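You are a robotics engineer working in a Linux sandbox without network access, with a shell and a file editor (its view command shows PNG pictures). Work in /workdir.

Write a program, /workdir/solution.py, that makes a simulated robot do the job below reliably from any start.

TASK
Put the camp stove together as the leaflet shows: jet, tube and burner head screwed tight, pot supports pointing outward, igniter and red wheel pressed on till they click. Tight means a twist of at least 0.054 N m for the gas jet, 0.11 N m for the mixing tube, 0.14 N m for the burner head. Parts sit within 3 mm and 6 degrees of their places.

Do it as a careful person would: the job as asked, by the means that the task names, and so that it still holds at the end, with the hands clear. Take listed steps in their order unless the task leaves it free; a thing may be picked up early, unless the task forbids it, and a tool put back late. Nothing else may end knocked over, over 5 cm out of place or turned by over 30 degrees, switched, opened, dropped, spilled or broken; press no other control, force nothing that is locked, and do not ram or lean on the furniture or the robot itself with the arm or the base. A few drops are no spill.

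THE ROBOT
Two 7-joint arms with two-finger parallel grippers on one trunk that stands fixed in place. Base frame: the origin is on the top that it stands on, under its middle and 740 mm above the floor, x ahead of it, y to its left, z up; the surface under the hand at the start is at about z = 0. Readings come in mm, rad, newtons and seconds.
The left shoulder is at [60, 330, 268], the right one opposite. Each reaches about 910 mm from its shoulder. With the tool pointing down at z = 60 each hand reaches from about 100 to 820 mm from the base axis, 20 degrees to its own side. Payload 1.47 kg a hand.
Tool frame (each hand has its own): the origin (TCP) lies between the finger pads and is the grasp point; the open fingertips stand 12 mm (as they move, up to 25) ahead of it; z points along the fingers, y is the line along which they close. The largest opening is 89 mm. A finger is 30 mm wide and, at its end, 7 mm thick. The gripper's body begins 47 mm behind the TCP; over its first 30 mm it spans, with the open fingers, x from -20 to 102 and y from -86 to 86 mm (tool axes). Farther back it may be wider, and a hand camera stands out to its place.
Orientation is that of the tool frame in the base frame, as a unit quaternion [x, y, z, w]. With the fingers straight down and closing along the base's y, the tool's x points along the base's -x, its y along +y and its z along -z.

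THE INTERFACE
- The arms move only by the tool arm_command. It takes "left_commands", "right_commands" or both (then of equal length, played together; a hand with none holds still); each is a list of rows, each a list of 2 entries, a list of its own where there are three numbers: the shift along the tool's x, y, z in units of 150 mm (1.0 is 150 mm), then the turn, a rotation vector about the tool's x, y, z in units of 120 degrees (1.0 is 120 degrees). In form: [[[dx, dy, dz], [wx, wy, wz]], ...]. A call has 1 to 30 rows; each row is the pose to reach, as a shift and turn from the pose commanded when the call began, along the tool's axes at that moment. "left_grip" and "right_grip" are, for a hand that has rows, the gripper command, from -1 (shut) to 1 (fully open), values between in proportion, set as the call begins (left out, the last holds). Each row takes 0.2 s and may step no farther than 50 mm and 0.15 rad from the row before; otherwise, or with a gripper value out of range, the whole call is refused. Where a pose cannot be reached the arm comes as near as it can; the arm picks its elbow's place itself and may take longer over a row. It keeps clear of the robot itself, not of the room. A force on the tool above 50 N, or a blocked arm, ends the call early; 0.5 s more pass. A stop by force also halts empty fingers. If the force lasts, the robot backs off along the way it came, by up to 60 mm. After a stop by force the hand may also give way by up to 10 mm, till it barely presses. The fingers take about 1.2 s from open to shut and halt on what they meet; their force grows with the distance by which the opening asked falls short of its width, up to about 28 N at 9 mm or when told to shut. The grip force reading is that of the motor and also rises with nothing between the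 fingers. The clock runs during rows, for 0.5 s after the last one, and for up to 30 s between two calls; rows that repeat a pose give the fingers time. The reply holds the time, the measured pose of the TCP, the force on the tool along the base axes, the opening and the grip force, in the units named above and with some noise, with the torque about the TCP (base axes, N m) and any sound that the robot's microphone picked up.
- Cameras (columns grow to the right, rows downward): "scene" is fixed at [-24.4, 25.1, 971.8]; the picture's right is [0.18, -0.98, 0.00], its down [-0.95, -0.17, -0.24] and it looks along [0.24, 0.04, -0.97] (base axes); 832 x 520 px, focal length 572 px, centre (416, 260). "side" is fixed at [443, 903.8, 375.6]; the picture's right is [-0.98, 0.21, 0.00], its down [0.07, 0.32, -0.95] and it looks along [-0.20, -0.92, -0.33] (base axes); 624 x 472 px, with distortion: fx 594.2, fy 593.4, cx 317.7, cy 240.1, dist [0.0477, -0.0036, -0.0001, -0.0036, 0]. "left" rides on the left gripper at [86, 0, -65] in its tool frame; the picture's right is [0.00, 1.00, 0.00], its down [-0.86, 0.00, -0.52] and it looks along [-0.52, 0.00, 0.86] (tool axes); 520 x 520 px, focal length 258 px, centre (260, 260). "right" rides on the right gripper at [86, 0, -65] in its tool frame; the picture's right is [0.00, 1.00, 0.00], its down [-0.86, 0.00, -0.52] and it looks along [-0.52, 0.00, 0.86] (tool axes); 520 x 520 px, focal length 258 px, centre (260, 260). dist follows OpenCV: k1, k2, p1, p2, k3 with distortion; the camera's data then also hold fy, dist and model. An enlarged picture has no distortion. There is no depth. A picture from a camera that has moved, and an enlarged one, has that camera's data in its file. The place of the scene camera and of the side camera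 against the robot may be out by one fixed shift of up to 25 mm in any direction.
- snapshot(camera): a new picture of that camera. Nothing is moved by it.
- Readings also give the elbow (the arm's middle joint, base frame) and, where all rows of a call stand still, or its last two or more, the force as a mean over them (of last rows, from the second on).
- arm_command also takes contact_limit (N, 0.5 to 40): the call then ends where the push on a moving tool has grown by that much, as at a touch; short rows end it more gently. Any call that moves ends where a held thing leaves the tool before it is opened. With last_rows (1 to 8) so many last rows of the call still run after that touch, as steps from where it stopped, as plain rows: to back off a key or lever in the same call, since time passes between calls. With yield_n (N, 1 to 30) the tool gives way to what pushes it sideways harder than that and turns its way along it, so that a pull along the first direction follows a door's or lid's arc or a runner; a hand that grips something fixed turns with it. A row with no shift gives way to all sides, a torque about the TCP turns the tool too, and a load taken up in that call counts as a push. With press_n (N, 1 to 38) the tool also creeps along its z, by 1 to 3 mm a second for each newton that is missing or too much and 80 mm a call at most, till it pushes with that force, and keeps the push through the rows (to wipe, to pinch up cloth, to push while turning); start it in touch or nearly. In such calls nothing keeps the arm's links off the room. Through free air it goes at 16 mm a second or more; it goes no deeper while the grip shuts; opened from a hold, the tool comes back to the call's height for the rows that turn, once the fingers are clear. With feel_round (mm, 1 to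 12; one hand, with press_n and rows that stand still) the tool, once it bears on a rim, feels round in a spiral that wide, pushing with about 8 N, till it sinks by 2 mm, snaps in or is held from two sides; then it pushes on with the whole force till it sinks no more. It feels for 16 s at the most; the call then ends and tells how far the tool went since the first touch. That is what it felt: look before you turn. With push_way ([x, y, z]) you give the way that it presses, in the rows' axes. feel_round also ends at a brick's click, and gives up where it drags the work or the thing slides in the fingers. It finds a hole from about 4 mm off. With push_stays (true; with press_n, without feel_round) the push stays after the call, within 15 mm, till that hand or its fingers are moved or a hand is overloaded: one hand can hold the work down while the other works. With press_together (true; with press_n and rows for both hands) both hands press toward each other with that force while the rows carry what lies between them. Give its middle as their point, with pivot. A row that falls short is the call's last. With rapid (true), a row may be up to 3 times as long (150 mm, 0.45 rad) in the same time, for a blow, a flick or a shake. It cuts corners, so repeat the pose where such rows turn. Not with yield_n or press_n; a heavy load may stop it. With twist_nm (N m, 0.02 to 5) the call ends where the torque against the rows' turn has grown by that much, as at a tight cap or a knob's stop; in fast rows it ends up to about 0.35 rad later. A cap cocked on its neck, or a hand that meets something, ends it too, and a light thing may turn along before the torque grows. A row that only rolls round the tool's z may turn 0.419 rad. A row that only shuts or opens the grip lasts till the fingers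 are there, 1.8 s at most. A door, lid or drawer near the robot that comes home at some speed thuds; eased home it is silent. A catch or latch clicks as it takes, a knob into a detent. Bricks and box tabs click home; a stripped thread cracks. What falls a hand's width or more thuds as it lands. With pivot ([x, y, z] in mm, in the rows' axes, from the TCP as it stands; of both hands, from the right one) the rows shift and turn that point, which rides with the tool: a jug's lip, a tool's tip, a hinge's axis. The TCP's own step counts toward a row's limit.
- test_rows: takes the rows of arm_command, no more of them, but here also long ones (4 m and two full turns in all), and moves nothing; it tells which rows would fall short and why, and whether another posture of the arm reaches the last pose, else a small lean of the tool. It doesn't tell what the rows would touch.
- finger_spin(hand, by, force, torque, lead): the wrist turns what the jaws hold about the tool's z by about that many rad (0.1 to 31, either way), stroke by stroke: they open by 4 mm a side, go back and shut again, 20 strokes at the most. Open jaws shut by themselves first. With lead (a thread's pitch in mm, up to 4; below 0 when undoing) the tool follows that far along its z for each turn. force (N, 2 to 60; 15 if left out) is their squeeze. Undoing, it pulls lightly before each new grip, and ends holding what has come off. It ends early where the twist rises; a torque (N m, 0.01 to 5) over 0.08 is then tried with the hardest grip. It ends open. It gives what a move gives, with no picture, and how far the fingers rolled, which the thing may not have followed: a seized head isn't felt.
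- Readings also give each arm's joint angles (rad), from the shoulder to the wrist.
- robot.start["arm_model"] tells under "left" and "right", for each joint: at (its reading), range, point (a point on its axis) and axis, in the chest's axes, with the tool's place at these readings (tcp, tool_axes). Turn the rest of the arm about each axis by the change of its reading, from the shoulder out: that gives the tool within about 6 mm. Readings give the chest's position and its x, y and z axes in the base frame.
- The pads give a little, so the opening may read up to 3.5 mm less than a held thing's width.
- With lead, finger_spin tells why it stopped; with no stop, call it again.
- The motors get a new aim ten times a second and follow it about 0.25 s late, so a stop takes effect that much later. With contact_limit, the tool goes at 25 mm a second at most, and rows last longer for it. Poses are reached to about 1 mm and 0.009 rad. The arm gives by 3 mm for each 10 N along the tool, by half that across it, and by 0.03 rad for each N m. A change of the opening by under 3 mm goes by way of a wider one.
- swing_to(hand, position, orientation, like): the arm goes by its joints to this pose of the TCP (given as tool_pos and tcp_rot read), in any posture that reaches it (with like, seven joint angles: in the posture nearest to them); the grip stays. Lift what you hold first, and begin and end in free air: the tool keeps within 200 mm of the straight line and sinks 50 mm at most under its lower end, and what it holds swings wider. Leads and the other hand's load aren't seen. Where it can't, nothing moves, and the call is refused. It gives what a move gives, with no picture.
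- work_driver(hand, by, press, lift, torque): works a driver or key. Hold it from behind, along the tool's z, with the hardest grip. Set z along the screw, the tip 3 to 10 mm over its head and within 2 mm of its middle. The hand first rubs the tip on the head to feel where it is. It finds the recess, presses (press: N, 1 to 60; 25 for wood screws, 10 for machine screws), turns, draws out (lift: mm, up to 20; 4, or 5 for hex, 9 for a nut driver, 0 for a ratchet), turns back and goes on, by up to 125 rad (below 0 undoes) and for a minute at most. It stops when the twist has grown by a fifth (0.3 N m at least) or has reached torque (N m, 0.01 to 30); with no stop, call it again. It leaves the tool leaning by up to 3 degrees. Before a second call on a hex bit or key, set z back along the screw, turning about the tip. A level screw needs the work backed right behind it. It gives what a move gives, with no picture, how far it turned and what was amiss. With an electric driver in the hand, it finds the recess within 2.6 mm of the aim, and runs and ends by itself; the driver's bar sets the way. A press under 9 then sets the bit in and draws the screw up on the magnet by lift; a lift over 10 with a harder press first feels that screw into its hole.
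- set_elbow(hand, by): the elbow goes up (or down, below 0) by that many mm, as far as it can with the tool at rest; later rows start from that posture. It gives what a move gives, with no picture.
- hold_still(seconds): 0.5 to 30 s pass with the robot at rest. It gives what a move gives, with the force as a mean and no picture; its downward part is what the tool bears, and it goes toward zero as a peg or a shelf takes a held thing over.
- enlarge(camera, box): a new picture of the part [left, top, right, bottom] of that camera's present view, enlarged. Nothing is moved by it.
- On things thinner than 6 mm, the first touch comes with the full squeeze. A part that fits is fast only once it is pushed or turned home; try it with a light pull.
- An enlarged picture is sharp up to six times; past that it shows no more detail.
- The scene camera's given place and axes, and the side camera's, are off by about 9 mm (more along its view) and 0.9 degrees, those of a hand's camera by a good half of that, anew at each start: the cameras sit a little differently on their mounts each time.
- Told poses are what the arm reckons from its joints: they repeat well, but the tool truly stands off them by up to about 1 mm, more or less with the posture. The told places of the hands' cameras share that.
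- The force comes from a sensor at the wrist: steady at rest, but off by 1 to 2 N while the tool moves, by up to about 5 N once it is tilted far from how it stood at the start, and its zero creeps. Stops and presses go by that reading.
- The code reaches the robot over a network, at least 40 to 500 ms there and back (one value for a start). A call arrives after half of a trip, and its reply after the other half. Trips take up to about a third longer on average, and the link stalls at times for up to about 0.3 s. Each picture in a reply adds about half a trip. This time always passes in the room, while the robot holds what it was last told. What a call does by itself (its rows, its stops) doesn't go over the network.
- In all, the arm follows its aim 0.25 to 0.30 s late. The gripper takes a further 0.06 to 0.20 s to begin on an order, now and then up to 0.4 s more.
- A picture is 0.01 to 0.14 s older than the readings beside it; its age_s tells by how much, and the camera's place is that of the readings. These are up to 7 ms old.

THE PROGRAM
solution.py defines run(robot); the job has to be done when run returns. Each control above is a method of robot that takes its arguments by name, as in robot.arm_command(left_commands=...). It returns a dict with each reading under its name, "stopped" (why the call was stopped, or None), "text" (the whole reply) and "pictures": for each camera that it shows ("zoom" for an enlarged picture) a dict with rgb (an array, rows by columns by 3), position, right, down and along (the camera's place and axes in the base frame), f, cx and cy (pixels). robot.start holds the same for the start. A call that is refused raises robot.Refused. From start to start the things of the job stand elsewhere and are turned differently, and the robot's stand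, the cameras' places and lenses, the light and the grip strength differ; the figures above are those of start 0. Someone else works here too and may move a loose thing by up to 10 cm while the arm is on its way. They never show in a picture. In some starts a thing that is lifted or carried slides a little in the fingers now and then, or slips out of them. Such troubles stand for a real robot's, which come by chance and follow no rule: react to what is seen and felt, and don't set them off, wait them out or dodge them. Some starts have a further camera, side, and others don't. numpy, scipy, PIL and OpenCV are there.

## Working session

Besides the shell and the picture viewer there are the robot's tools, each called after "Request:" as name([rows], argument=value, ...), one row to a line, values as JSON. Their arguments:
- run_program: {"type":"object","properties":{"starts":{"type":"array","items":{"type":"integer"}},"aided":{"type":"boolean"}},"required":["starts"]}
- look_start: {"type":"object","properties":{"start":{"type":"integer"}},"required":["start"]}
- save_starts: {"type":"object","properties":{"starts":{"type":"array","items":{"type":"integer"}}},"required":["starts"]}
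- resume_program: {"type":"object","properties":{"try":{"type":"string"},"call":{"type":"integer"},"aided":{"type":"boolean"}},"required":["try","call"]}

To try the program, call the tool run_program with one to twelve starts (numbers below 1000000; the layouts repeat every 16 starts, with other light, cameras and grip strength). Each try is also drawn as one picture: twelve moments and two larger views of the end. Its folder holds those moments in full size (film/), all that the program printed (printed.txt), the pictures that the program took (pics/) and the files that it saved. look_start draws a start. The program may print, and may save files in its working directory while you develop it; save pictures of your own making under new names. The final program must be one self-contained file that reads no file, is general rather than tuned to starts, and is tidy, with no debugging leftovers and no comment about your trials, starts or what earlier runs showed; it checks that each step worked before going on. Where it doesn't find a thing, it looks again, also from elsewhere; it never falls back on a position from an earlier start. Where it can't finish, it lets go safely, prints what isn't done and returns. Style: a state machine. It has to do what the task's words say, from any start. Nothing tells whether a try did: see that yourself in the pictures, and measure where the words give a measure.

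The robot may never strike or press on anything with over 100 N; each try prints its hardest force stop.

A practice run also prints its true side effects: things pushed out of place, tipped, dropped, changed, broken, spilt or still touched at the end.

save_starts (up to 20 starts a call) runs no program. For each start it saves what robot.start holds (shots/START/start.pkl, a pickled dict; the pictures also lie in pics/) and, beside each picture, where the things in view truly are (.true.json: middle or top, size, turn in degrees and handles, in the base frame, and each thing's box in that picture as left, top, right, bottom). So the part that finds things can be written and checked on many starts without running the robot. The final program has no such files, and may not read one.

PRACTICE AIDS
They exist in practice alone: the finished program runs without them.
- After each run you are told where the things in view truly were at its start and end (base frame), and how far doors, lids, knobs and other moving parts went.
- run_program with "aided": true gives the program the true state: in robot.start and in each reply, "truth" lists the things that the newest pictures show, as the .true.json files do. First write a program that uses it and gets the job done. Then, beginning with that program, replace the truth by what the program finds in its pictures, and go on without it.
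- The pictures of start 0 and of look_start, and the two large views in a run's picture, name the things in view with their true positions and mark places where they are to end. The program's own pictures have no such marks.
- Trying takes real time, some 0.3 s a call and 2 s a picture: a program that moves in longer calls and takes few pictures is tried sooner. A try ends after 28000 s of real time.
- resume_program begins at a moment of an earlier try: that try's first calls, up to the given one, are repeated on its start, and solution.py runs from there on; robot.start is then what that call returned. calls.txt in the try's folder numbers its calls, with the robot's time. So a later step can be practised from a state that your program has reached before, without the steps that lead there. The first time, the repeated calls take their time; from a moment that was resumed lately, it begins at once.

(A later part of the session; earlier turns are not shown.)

Request:
run_program(starts=[2,3,7,8,0,1,4,5,9,11,12,15], aided=true)

```text
start 2: the program ran to its end; ended at 196 s after 115 calls; force stops 0; side effects: none; picture: runs/027_start2/film.png
truly, at the start (base frame, mm): stove base middle [153.0, 100.0, 17.0], turned -7.0 degrees; air collar middle [410.0, 40.0, 9.0], turned 121.0 degrees; wind guard middle [394.0, 287.0, 7.0], turned 37.0 degrees; pot support middle [167.0, -166.0, 56.0], turned -92.0 degrees; pot support middle [215.0, -168.0, 56.0], turned -92.0 degrees; pot support middle [263.0, -170.0, 56.0], turned -92.0 degrees; pot support middle [311.0, -172.0, 56.0], turned -92.0 degrees; gas jet middle [76.0, -76.0, 8.0], turned 19.0 degrees; mixing tube middle [355.0, 184.0, 29.0], turned -28.0 degrees; burner head middle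 [148.0, 251.0, 16.0], turned -178.0 degrees; igniter middle [299.0, -263.0, 31.0], turned 27.0 degrees; valve wheel middle [327.0, 74.0, 9.0], turned 139.0 degrees; leaflet middle [570.0, 56.0, 133.0], turned -93.0 degrees; peg block middle [290.0, -88.0, 11.0], turned -90.0 degrees; slotted rest middle [239.0, -168.0, 14.0], turned -92.0 degrees
truly, at the end (base frame, mm): stove base middle [153.0, 100.0, 17.0], turned -7.0 degrees; air collar middle [410.0, 40.0, 9.0], turned 121.0 degrees; wind guard middle [394.0, 287.0, 7.0], turned 37.0 degrees; pot support middle [194.0, 65.0, 58.0], turned -52.0 degrees; pot support middle [215.0, -168.0, 56.0], turned -92.0 degrees; pot support middle [263.0, -170.0, 56.0], turned -92.0 degrees; pot support middle [311.0, -172.0, 56.0], turned -92.0 degrees; gas jet middle [76.0, -76.0, 8.0], turned 19.0 degrees; mixing tube middle [355.0, 184.0, 29.0], turned -28.0 degrees; burner head middle [148.0, 251.0, 16.0], turned -178.0 degrees; igniter middle [299.0, -263.0, 31.0], turned 27.0 degrees; valve wheel middle [327.0, 74.0, 9.0], turned 139.0 degrees
[29] mode edge
[112] pot support: -0.5 mm high, 1.3 mm aside, leaning by 0.6 degrees
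[115] The stove is put together.
clock 195.9 calls 115

start 3: the program ran to its end; ended at 93 s after 58 calls; force stops 0; side effects: none; picture: runs/027_start3/film.png
truly, at the start (base frame, mm): stove base middle [272.0, 40.0, 17.0], turned -88.0 degrees; air collar middle [330.0, 370.0, 9.0], turned 167.0 degrees; wind guard middle [21.0, 175.0, 7.0], turned 58.0 degrees; pot support middle [71.0, -146.0, 56.0], turned -105.0 degrees; pot support middle [117.0, -159.0, 56.0], turned -105.0 degrees; pot support middle [164.0, -171.0, 56.0], turned -105.0 degrees; pot support middle [210.0, -183.0, 56.0], turned -105.0 degrees; gas jet middle [214.0, 269.0, 8.0], turned 154.0 degrees; mixing tube middle [252.0, 350.0, 29.0], turned -128.0 degrees; burner head middle [235.0, 207.0, 16.0], turned 94.0 degrees; igniter middle [141.0, 129.0, 31.0], turned 3.0 degrees; valve wheel middle [177.0, -277.0, 9.0], turned -66.0 degrees; leaflet middle [549.0, 96.0, 133.0], turned -87.0 degrees; peg block middle [290.0, -88.0, 11.0], turned -90.0 degrees; slotted rest middle [141.0, -164.0, 14.0], turned -105.0 degrees
truly, at the end (base frame, mm): stove base middle [272.0, 40.0, 17.0], turned -88.0 degrees; air collar middle [330.0, 370.0, 9.0], turned 167.0 degrees; wind guard middle [21.0, 175.0, 7.0], turned 58.0 degrees; pot support middle [341.0, -219.0, 13.0], turned -100.0 degrees; pot support middle [117.0, -159.0, 56.0], turned -105.0 degrees; pot support middle [163.0, -171.0, 56.0], turned -105.0 degrees; pot support middle [210.0, -183.0, 56.0], turned -105.0 degrees; gas jet middle [214.0, 269.0, 8.0], turned 154.0 degrees; mixing tube middle [252.0, 350.0, 29.0], turned -128.0 degrees; burner head middle [235.0, 207.0, 16.0], turned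 94.0 degrees; igniter middle [141.0, 129.0, 31.0], turned 3.0 degrees; valve wheel middle [177.0, -277.0, 9.0], turned -66.0 degrees
[29] mode edge
[51] approach: no grip on the pot support is within reach
[52] approach: no grip on the pot support is within reach
[53] approach: no grip on the pot support is within reach
[54] approach: no grip on the pot support is within reach
[55] approach: no grip on the pot support is within reach
[58] Not done: pot support
clock 93.3 calls 58

start 7: the program ran to its end; ended at 116 s after 59 calls; force stops 0; side effects: none; picture: runs/027_start7/film.png
truly, at the start (base frame, mm): stove base middle [275.0, 114.0, 17.0], turned 83.0 degrees; air collar middle [475.0, 196.0, 9.0], turned 77.0 degrees; wind guard middle [260.0, 412.0, 7.0], turned -158.0 degrees; pot support middle [210.0, -128.0, 56.0], turned -93.0 degrees; pot support middle [258.0, -131.0, 56.0], turned -93.0 degrees; pot support middle [306.0, -134.0, 56.0], turned -93.0 degrees; pot support middle [354.0, -137.0, 56.0], turned -93.0 degrees; gas jet middle [221.0, 229.0, 8.0], turned 0.0 degrees; mixing tube middle [263.0, 263.0, 29.0], turned -4.0 degrees; burner head middle [73.0, 71.0, 16.0], turned -99.0 degrees; igniter middle [358.0, -249.0, 31.0], turned 141.0 degrees; valve wheel middle [174.0, -13.0, 9.0], turned -23.0 degrees; leaflet middle [635.0, 171.0, 133.0], turned -97.0 degrees; slotted rest middle [282.0, -131.0, 14.0], turned -93.0 degrees; peg block middle [340.0, -38.0, 11.0], turned -90.0 degrees
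truly, at the end (base frame, mm): stove base middle [275.0, 114.0, 17.0], turned 83.0 degrees; air collar middle [475.0, 196.0, 9.0], turned 77.0 degrees; wind guard middle [260.0, 412.0, 7.0], turned -158.0 degrees; pot support middle [495.0, -122.0, 13.0], turned 77.0 degrees; pot support middle [258.0, -131.0, 56.0], turned -93.0 degrees; pot support middle [306.0, -134.0, 56.0], turned -93.0 degrees; pot support middle [354.0, -137.0, 56.0], turned -93.0 degrees; gas jet middle [221.0, 229.0, 8.0], turned 0.0 degrees; mixing tube middle [263.0, 263.0, 29.0], turned -4.0 degrees; burner head middle [73.0, 71.0, 16.0], turned -99.0 degrees; igniter middle [358.0, -249.0, 31.0], turned 141.0 degrees; valve wheel middle [174.0, -13.0, 9.0], turned -23.0 degrees
[29] mode edge
[53] approach: no grip on the pot support is within reach
[54] approach: no grip on the pot support is within reach
[55] approach: no grip on the pot support is within reach
[56] approach: no grip on the pot support is within reach
[57] approach: no grip on the pot support is within reach
[59] Not done: pot support
clock 116.0 calls 59

start 8: the program ran to its end; ended at 197 s after 111 calls; force stops 0; side effects: none; picture: runs/027_start8/film.png
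truly, at the start (base frame, mm): stove base middle [308.0, 76.0, 17.0], turned -107.0 degrees; air collar middle [417.0, 269.0, 9.0], turned -57.0 degrees; wind guard middle [287.0, 406.0, 7.0], turned -92.0 degrees; pot support middle [143.0, -201.0, 56.0], turned -80.0 degrees; pot support middle [191.0, -193.0, 56.0], turned -80.0 degrees; pot support middle [238.0, -185.0, 56.0], turned -80.0 degrees; pot support middle [285.0, -176.0, 56.0], turned -80.0 degrees; gas jet middle [249.0, -53.0, 8.0], turned -162.0 degrees; mixing tube middle [125.0, 234.0, 29.0], turned 33.0 degrees; burner head middle [323.0, 220.0, 16.0], turned -146.0 degrees; igniter middle [443.0, -86.0, 31.0], turned -2.0 degrees; valve wheel middle [406.0, -182.0, 9.0], turned 57.0 degrees; leaflet middle [599.0, 131.0, 133.0], turned -88.0 degrees; peg block middle [340.0, -88.0, 11.0], turned -90.0 degrees; slotted rest middle [214.0, -187.0, 14.0], turned -80.0 degrees
truly, at the end (base frame, mm): stove base middle [308.0, 76.0, 17.0], turned -107.0 degrees; air collar middle [417.0, 269.0, 9.0], turned -57.0 degrees; wind guard middle [287.0, 406.0, 7.0], turned -92.0 degrees; pot support middle [291.0, 131.0, 58.0], turned 118.0 degrees; pot support middle [190.0, -193.0, 56.0], turned -80.0 degrees; pot support middle [238.0, -185.0, 56.0], turned -80.0 degrees; pot support middle [285.0, -176.0, 56.0], turned -80.0 degrees; gas jet middle [249.0, -53.0, 8.0], turned -162.0 degrees; mixing tube middle [125.0, 234.0, 29.0], turned 33.0 degrees; burner head middle [323.0, 220.0, 16.0], turned -146.0 degrees; igniter middle [443.0, -86.0, 31.0], turned -2.0 degrees; valve wheel middle [406.0, -182.0, 9.0], turned 57.0 degrees
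[29] mode edge
[108] pot support: 0.2 mm high, 0.9 mm aside, leaning by 3.7 degrees
[111] The stove is put together.
clock 196.4 calls 111

start 0: the program ran to its end; ended at 149 s after 96 calls; force stops 0; side effects: none; picture: runs/027_start0/film.png
truly, at the start (base frame, mm): stove base middle [238.0, 104.0, 17.0], turned 110.0 degrees; air collar middle [398.0, 201.0, 9.0], turned 167.0 degrees; wind guard middle [486.0, 376.0, 7.0], turned 162.0 degrees; pot support middle [191.0, -145.0, 56.0], turned -85.0 degrees; pot support middle [238.0, -141.0, 56.0], turned -85.0 degrees; pot support middle [286.0, -137.0, 56.0], turned -85.0 degrees; pot support middle [334.0, -133.0, 56.0], turned -85.0 degrees; gas jet middle [187.0, 388.0, 8.0], turned 4.0 degrees; mixing tube middle [250.0, 377.0, 29.0], turned 30.0 degrees; burner head middle [429.0, 125.0, 16.0], turned 153.0 degrees; igniter middle [118.0, -155.0, 31.0], turned -125.0 degrees; valve wheel middle [253.0, 267.0, 9.0], turned -25.0 degrees; leaflet middle [603.0, 104.0, 133.0], turned -85.0 degrees; peg block middle [340.0, -38.0, 11.0], turned -90.0 degrees; slotted rest middle [262.0, -138.0, 14.0], turned -85.0 degrees
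truly, at the end (base frame, mm): stove base middle [238.0, 104.0, 17.0], turned 110.0 degrees; air collar middle [398.0, 201.0, 9.0], turned 167.0 degrees; wind guard middle [486.0, 376.0, 7.0], turned 162.0 degrees; pot support middle [284.0, 70.0, 58.0], turned -25.0 degrees; pot support middle [238.0, -141.0, 56.0], turned -85.0 degrees; pot support middle [286.0, -137.0, 56.0], turned -85.0 degrees; pot support middle [333.0, -133.0, 56.0], turned -85.0 degrees; gas jet middle [187.0, 388.0, 8.0], turned 4.0 degrees; mixing tube middle [250.0, 377.0, 29.0], turned 30.0 degrees; burner head middle [429.0, 125.0, 16.0], turned 153.0 degrees; igniter middle [118.0, -155.0, 31.0], turned -125.0 degrees; valve wheel middle [253.0, 267.0, 9.0], turned -25.0 degrees
[29] mode base
[93] pot support: 0.1 mm high, 0.7 mm aside, leaning by 3.0 degrees
[96] The stove is put together.
clock 149.3 calls 96

start 1: the program ran to its end; ended at 157 s after 96 calls; force stops 0; side effects: none; picture: runs/027_start1/film.png
truly, at the start (base frame, mm): stove base middle [214.0, 46.0, 17.0], turned 58.0 degrees; air collar middle [164.0, 346.0, 9.0], turned 165.0 degrees; wind guard middle [388.0, 345.0, 7.0], turned -116.0 degrees; pot support middle [225.0, -242.0, 56.0], turned -90.0 degrees; pot support middle [273.0, -242.0, 56.0], turned -90.0 degrees; pot support middle [321.0, -242.0, 56.0], turned -90.0 degrees; pot support middle [369.0, -243.0, 56.0], turned -90.0 degrees; gas jet middle [357.0, -153.0, 8.0], turned -10.0 degrees; mixing tube middle [404.0, 236.0, 29.0], turned 153.0 degrees; burner head middle [387.0, 137.0, 16.0], turned -47.0 degrees; igniter middle [388.0, 33.0, 31.0], turned 169.0 degrees; valve wheel middle [91.0, -179.0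, 9.0], turned -173.0 degrees; slotted rest middle [297.0, -241.0, 14.0], turned -90.0 degrees; leaflet middle [572.0, -41.0, 133.0], turned -79.0 degrees; peg block middle [290.0, -138.0, 11.0], turned -90.0 degrees
truly, at the end (base frame, mm): stove base middle [214.0, 46.0, 17.0], turned 58.0 degrees; air collar middle [164.0, 346.0, 9.0], turned 165.0 degrees; wind guard middle [388.0, 345.0, 7.0], turned -116.0 degrees; pot support middle [264.0, 69.0, 58.0], turned 13.0 degrees; pot support middle [273.0, -242.0, 56.0], turned -90.0 degrees; pot support middle [321.0, -242.0, 56.0], turned -90.0 degrees; pot support middle [369.0, -243.0, 56.0], turned -90.0 degrees; gas jet middle [357.0, -153.0, 8.0], turned -10.0 degrees; mixing tube middle [404.0, 236.0, 29.0], turned 153.0 degrees; burner head middle [387.0, 137.0, 16.0], turned -47.0 degrees; igniter middle [388.0, 33.0, 31.0], turned 169.0 degrees; valve wheel middle [91.0, -179.0, 9.0], turned -173.0 degrees
[29] mode base
[93] pot support: -0.4 mm high, 1.1 mm aside, leaning by 0.4 degrees
[96] The stove is put together.
clock 156.7 calls 96

start 4: the program ran to its end; ended at 395 s after 261 calls; force stops 0; side effects: none; picture: runs/027_start4/film.png
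truly, at the start (base frame, mm): stove base middle [211.0, 88.0, 17.0], turned 95.0 degrees; air collar middle [388.0, 248.0, 9.0], turned -134.0 degrees; wind guard middle [278.0, 350.0, 7.0], turned -17.0 degrees; pot support middle [103.0, -121.0, 56.0], turned -94.0 degrees; pot support middle [150.0, -124.0, 56.0], turned -94.0 degrees; pot support middle [198.0, -127.0, 56.0], turned -94.0 degrees; pot support middle [246.0, -131.0, 56.0], turned -94.0 degrees; gas jet middle [46.0, 203.0, 8.0], turned 154.0 degrees; mixing tube middle [121.0, 202.0, 29.0], turned -172.0 degrees; burner head middle [401.0, 130.0, 16.0], turned 153.0 degrees; igniter middle [357.0, 75.0, 31.0], turned 79.0 degrees; valve wheel middle [427.0, -162.0, 9.0], turned -71.0 degrees; leaflet middle [591.0, 137.0, 133.0], turned -90.0 degrees; peg block middle [290.0, -38.0, 11.0], turned -90.0 degrees; slotted rest middle [174.0, -125.0, 14.0], turned -94.0 degrees
truly, at the end (base frame, mm): stove base middle [211.0, 88.0, 17.0], turned 95.0 degrees; air collar middle [388.0, 248.0, 9.0], turned -134.0 degrees; wind guard middle [278.0, 350.0, 7.0], turned -17.0 degrees; pot support middle [141.0, -141.0, 12.0], turned -156.0 degrees; pot support middle [237.0, 138.0, 58.0], turned 50.0 degrees; pot support middle [152.0, 36.0, 58.0], turned -130.0 degrees; pot support middle [246.0, 45.0, 58.0], turned -40.0 degrees; gas jet middle [46.0, 203.0, 8.0], turned 154.0 degrees; mixing tube middle [121.0, 202.0, 29.0], turned -172.0 degrees; burner head middle [401.0, 130.0, 16.0], turned 153.0 degrees; igniter middle [357.0, 75.0, 31.0], turned 79.0 degrees; valve wheel middle [427.0, -162.0, 9.0], turned -71.0 degrees
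[29] mode rest
[82] grasp: the fingers didn't shut on the pot support
[96] grasp: the fingers met something on the way to the pot support
[111] the slotted rest isn't where it was
[125] aim: no grip on the pot support is within reach
[155] pot support: -0.0 mm high, 0.0 mm aside, leaning by 2.1 degrees
[190] pot support: 0.2 mm high, 1.1 mm aside, leaning by 3.3 degrees
[254] pot support: -0.2 mm high, 1.0 mm aside, leaning by 2.4 degrees
[254] approach: no grip on the pot support is within reach
[255] approach: no grip on the pot support is within reach
[256] approach: no grip on the pot support is within reach
[257] approach: no grip on the pot support is within reach
[258] approach: no grip on the pot support is within reach
[261] Not done: pot support
clock 395.1 calls 261

start 5: the program ran to its end; ended at 386 s after 236 calls; force stops 0; side effects: none; picture: runs/027_start5/film.png
truly, at the start (base frame, mm): stove base middle [275.0, 139.0, 17.0], turned -91.0 degrees; air collar middle [415.0, 386.0, 9.0], turned -81.0 degrees; wind guard middle [240.0, 397.0, 7.0], turned 122.0 degrees; pot support middle [216.0, -139.0, 56.0], turned -83.0 degrees; pot support middle [264.0, -133.0, 56.0], turned -83.0 degrees; pot support middle [312.0, -127.0, 56.0], turned -83.0 degrees; pot support middle [359.0, -121.0, 56.0], turned -83.0 degrees; gas jet middle [325.0, -38.0, 8.0], turned 74.0 degrees; mixing tube middle [468.0, 447.0, 29.0], turned 151.0 degrees; burner head middle [425.0, 89.0, 16.0], turned 153.0 degrees; igniter middle [235.0, 281.0, 31.0], turned 47.0 degrees; valve wheel middle [421.0, 28.0, 9.0], turned 13.0 degrees; slotted rest middle [288.0, -129.0, 14.0], turned -83.0 degrees; leaflet middle [631.0, 255.0, 133.0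], turned -84.0 degrees; peg block middle [340.0, 12.0, 11.0], turned -90.0 degrees
truly, at the end (base frame, mm): stove base middle [275.0, 139.0, 17.0], turned -91.0 degrees; air collar middle [415.0, 386.0, 9.0], turned -81.0 degrees; wind guard middle [240.0, 397.0, 7.0], turned 122.0 degrees; pot support middle [243.0, 186.0, 58.0], turned 134.0 degrees; pot support middle [338.0, 185.0, 58.0], turned 44.0 degrees; pot support middle [243.0, 94.0, 58.0], turned -136.0 degrees; pot support middle [337.0, 90.0, 58.0], turned -46.0 degrees; gas jet middle [325.0, -38.0, 8.0], turned 74.0 degrees; mixing tube middle [468.0, 447.0, 29.0], turned 151.0 degrees; burner head middle [425.0, 89.0, 16.0], turned 153.0 degrees; igniter middle [235.0, 281.0, 31.0], turned 47.0 degrees; valve wheel middle [421.0, 28.0, 9.0], turned 13.0 degrees
[29] mode rest
[79] pot support: -0.2 mm high, 1.2 mm aside, leaning by 4.1 degrees
[113] pot support: 0.3 mm high, 0.5 mm aside, leaning by 3.5 degrees
[147] pot support: -0.3 mm high, 0.4 mm aside, leaning by 0.3 degrees
[185] grasp: the fingers met something on the way to the pot support
[187] approach: stopped (right hand): the arm was blocked (forearm on something outside); the commanded pose is now the measured one
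[233] pot support: -0.0 mm high, 0.7 mm aside, leaning by 3.9 degrees
[236] The stove is put together.
clock 385.8 calls 236

start 9: the program ran to its end; ended at 358 s after 164 calls; force stops 0; side effects: none; picture: runs/027_start9/film.png
truly, at the start (base frame, mm): stove base middle [248.0, 156.0, 17.0], turned 91.0 degrees; air collar middle [322.0, 285.0, 9.0], turned 90.0 degrees; wind guard middle [230.0, 403.0, 7.0], turned 153.0 degrees; pot support middle [191.0, -124.0, 56.0], turned -87.0 degrees; pot support middle [239.0, -122.0, 56.0], turned -87.0 degrees; pot support middle [287.0, -119.0, 56.0], turned -87.0 degrees; pot support middle [335.0, -117.0, 56.0], turned -87.0 degrees; gas jet middle [264.0, 305.0, 8.0], turned 30.0 degrees; mixing tube middle [316.0, 419.0, 29.0], turned -170.0 degrees; burner head middle [235.0, 10.0, 16.0], turned 20.0 degrees; igniter middle [179.0, 50.0, 31.0], turned -32.0 degrees; valve wheel middle [420.0, 131.0, 9.0], turned -32.0 degrees; leaflet middle [623.0, 77.0, 133.0], turned -101.0 degrees; peg block middle [340.0, 12.0, 11.0], turned -90.0 degrees; slotted rest middle [263.0, -119.0, 14.0], turned -87.0 degrees
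truly, at the end (base frame, mm): stove base middle [248.0, 156.0, 17.0], turned 91.0 degrees; air collar middle [322.0, 285.0, 9.0], turned 90.0 degrees; wind guard middle [230.0, 403.0, 7.0], turned 153.0 degrees; pot support middle [234.0, -2.0, 33.0], turned -36.0 degrees; pot support middle [236.0, -122.0, 56.0], turned -87.0 degrees; pot support middle [284.0, -120.0, 56.0], turned -87.0 degrees; pot support middle [332.0, -117.0, 56.0], turned -87.0 degrees; gas jet middle [264.0, 305.0, 8.0], turned 30.0 degrees; mixing tube middle [316.0, 419.0, 29.0], turned -170.0 degrees; burner head middle [235.0, 10.0, 16.0], turned 20.0 degrees; igniter middle [179.0, 50.0, 31.0], turned -32.0 degrees; valve wheel middle [420.0, 131.0, 9.0], turned -32.0 degrees
[29] mode base
[158] the pot support isn't where it was
[160] approach: no grip on the pot support is within reach
[161] approach: no grip on the pot support is within reach
[162] approach: no grip on the pot support is within reach
[164] Not done: pot support
clock 358.0 calls 164

start 11: the program ran to its end; ended at 383 s after 209 calls; force stops 0; side effects: none; picture: runs/027_start11/film.png
truly, at the start (base frame, mm): stove base middle [247.0, 104.0, 17.0], turned -84.0 degrees; air collar middle [356.0, 280.0, 9.0], turned 101.0 degrees; wind guard middle [417.0, 389.0, 7.0], turned -80.0 degrees; pot support middle [196.0, -122.0, 56.0], turned -95.0 degrees; pot support middle [244.0, -127.0, 56.0], turned -95.0 degrees; pot support middle [291.0, -131.0, 56.0], turned -95.0 degrees; pot support middle [339.0, -136.0, 56.0], turned -95.0 degrees; gas jet middle [182.0, 277.0, 8.0], turned 161.0 degrees; mixing tube middle [195.0, 406.0, 29.0], turned -144.0 degrees; burner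 head middle [241.0, 265.0, 16.0], turned -160.0 degrees; igniter middle [431.0, -10.0, 31.0], turned 174.0 degrees; valve wheel middle [416.0, -264.0, 9.0], turned -57.0 degrees; peg block middle [340.0, -38.0, 11.0], turned -90.0 degrees; leaflet middle [604.0, -20.0, 133.0], turned -85.0 degrees; slotted rest middle [268.0, -128.0, 14.0], turned -95.0 degrees
truly, at the end (base frame, mm): stove base middle [247.0, 104.0, 17.0], turned -84.0 degrees; air collar middle [356.0, 280.0, 9.0], turned 101.0 degrees; wind guard middle [417.0, 389.0, 7.0], turned -80.0 degrees; pot support middle [145.0, -138.0, 7.0], turned -28.0 degrees; pot support middle [315.0, 64.0, 58.0], turned -39.0 degrees; pot support middle [221.0, 53.0, 58.0], turned -129.0 degrees; pot support middle [302.0, 157.0, 58.0], turned 51.0 degrees; gas jet middle [182.0, 277.0, 8.0], turned 161.0 degrees; mixing tube middle [195.0, 406.0, 29.0], turned -144.0 degrees; burner head middle [241.0, 265.0, 16.0], turned -160.0 degrees; igniter middle [431.0, -10.0, 31.0], turned 174.0 degrees; valve wheel middle [416.0, -264.0, 9.0], turned -57.0 degrees
[29] mode rest
[54] the slotted rest isn't where it was
[64] grasp: the fingers met something on the way to the pot support
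[70] the pot support isn't where it was
[87] the slotted rest isn't where it was
[97] grasp: the fingers met something on the way to the pot support
[103] the pot support isn't where it was
[135] pot support: -0.3 mm high, 1.3 mm aside, leaning by 0.7 degrees
[169] pot support: 0.2 mm high, 0.9 mm aside, leaning by 3.9 degrees
[202] pot support: 0.1 mm high, 0.8 mm aside, leaning by 3.7 degrees
[202] approach: no grip on the pot support is within reach
[203] approach: no grip on the pot support is within reach
[204] approach: no grip on the pot support is within reach
[205] approach: no grip on the pot support is within reach
[206] approach: no grip on the pot support is within reach
[209] Not done: pot support
clock 382.6 calls 209

start 12: the program ran to its end; ended at 226 s after 110 calls; force stops 0; side effects: none; picture: runs/027_start12/film.png
truly, at the start (base frame, mm): stove base middle [266.0, 71.0, 17.0], turned 102.0 degrees; air collar middle [171.0, 294.0, 9.0], turned 93.0 degrees; wind guard middle [213.0, 224.0, 7.0], turned -171.0 degrees; pot support middle [317.0, -192.0, 56.0], turned -111.0 degrees; pot support middle [362.0, -209.0, 56.0], turned -111.0 degrees; pot support middle [407.0, -226.0, 56.0], turned -111.0 degrees; pot support middle [452.0, -243.0, 56.0], turned -111.0 degrees; gas jet middle [411.0, 67.0, 8.0], turned -59.0 degrees; mixing tube middle [491.0, 72.0, 29.0], turned 37.0 degrees; burner head middle [344.0, 259.0, 16.0], turned -88.0 degrees; igniter middle [132.0, -99.0, 31.0], turned 94.0 degrees; valve wheel middle [403.0, -99.0, 9.0], turned -47.0 degrees; slotted rest middle [385.0, -216.0, 14.0], turned -111.0 degrees; peg block middle [340.0, -88.0, 11.0], turned -90.0 degrees; leaflet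 middle [645.0, 98.0, 133.0], turned -84.0 degrees
truly, at the end (base frame, mm): stove base middle [266.0, 71.0, 17.0], turned 102.0 degrees; air collar middle [171.0, 294.0, 9.0], turned 93.0 degrees; wind guard middle [213.0, 224.0, 7.0], turned -171.0 degrees; pot support middle [317.0, -192.0, 56.0], turned -111.0 degrees; pot support middle [362.0, -209.0, 56.0], turned -111.0 degrees; pot support middle [407.0, -226.0, 56.0], turned -111.0 degrees; pot support middle [287.0, 123.0, 58.0], turned 57.0 degrees; gas jet middle [411.0, 67.0, 8.0], turned -59.0 degrees; mixing tube middle [491.0, 72.0, 29.0], turned 37.0 degrees; burner head middle [344.0, 259.0, 16.0], turned -88.0 degrees; igniter middle [132.0, -99.0, 31.0], turned 94.0 degrees; valve wheel middle [403.0, -99.0, 9.0], turned -47.0 degrees
[29] mode base
[66] grasp: stopped in row 1 (right hand): the held thing left the tool; the commanded pose is now the measured one
[107] pot support: -0.3 mm high, 0.7 mm aside, leaning by 1.8 degrees
[110] The stove is put together.
clock 225.6 calls 110

start 15: the program ran to its end; ended at 210 s after 156 calls; force stops 0; side effects: none; picture: runs/027_start15/film.png
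truly, at the start (base frame, mm): stove base middle [287.0, 56.0, 17.0], turned -89.0 degrees; air collar middle [220.0, -70.0, 9.0], turned -126.0 degrees; wind guard middle [232.0, 289.0, 7.0], turned -107.0 degrees; pot support middle [217.0, -240.0, 56.0], turned -86.0 degrees; pot support middle [265.0, -237.0, 56.0], turned -86.0 degrees; pot support middle [313.0, -234.0, 56.0], turned -86.0 degrees; pot support middle [361.0, -230.0, 56.0], turned -86.0 degrees; gas jet middle [467.0, -12.0, 8.0], turned -115.0 degrees; mixing tube middle [416.0, 153.0, 29.0], turned 74.0 degrees; burner head middle [406.0, 248.0, 16.0], turned -28.0 degrees; igniter middle [233.0, 163.0, 31.0], turned -50.0 degrees; valve wheel middle [508.0, -200.0, 9.0], turned 18.0 degrees; slotted rest middle [289.0, -234.0, 14.0], turned -86.0 degrees; leaflet middle [597.0, 89.0, 133.0], turned -88.0 degrees; peg block middle [340.0, -88.0, 11.0], turned -90.0 degrees
truly, at the end (base frame, mm): stove base middle [287.0, 56.0, 17.0], turned -89.0 degrees; air collar middle [220.0, -70.0, 9.0], turned -126.0 degrees; wind guard middle [232.0, 289.0, 7.0], turned -107.0 degrees; pot support middle [156.0, -245.0, 7.0], turned -85.0 degrees; pot support middle [348.0, 102.0, 58.0], turned 46.0 degrees; pot support middle [351.0, 10.0, 58.0], turned -45.0 degrees; pot support middle [257.0, 11.0, 58.0], turned -134.0 degrees; gas jet middle [467.0, -12.0, 8.0], turned -115.0 degrees; mixing tube middle [416.0, 153.0, 29.0], turned 74.0 degrees; burner head middle [406.0, 248.0, 16.0], turned -28.0 degrees; igniter middle [233.0, 163.0, 31.0], turned -50.0 degrees; valve wheel middle [508.0, -200.0, 9.0], turned 18.0 degrees
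[29] mode rest
[80] pot support: -0.5 mm high, 1.6 mm aside, leaning by 0.8 degrees
[115] pot support: -0.4 mm high, 0.8 mm aside, leaning by 0.2 degrees
[149] pot support: 0.3 mm high, 0.7 mm aside, leaning by 3.5 degrees
[149] approach: no grip on the pot support is within reach
[150] approach: no grip on the pot support is within reach
[151] approach: no grip on the pot support is within reach
[152] approach: no grip on the pot support is within reach
[153] approach: no grip on the pot support is within reach
[156] Not done: pot support
clock 210.3 calls 156
```

```bash
cd /workdir; ls; wc -l src/*.py; cat build.sh; ls -d */ | head -50
```

```text
__pycache__
build.sh
dev
pics
runs
shots
solution.py
src
start0
  220 src/a_geo.py
  123 src/b_things.py
  191 src/c_vision.py
  124 src/d_find.py
  240 src/e_arm.py
  195 src/f_table.py
  336 src/g_plan.py
  636 src/h_job.py
 2065 total
#!/bin/bash
# build.sh [dev] [extra files]: concatenates the sources into solution.py
cd /workdir
cat src/*.py > solution.py
if [ "$1" = dev ]; then shift; cat dev/wrap.py "$@" >> solution.py; fi
python3 -m py_compile solution.py && python3 -m pyflakes solution.py 2>/dev/null | head
wc -l solution.py
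__pycache__/
dev/
pics/
runs/
shots/
src/
start0/
```

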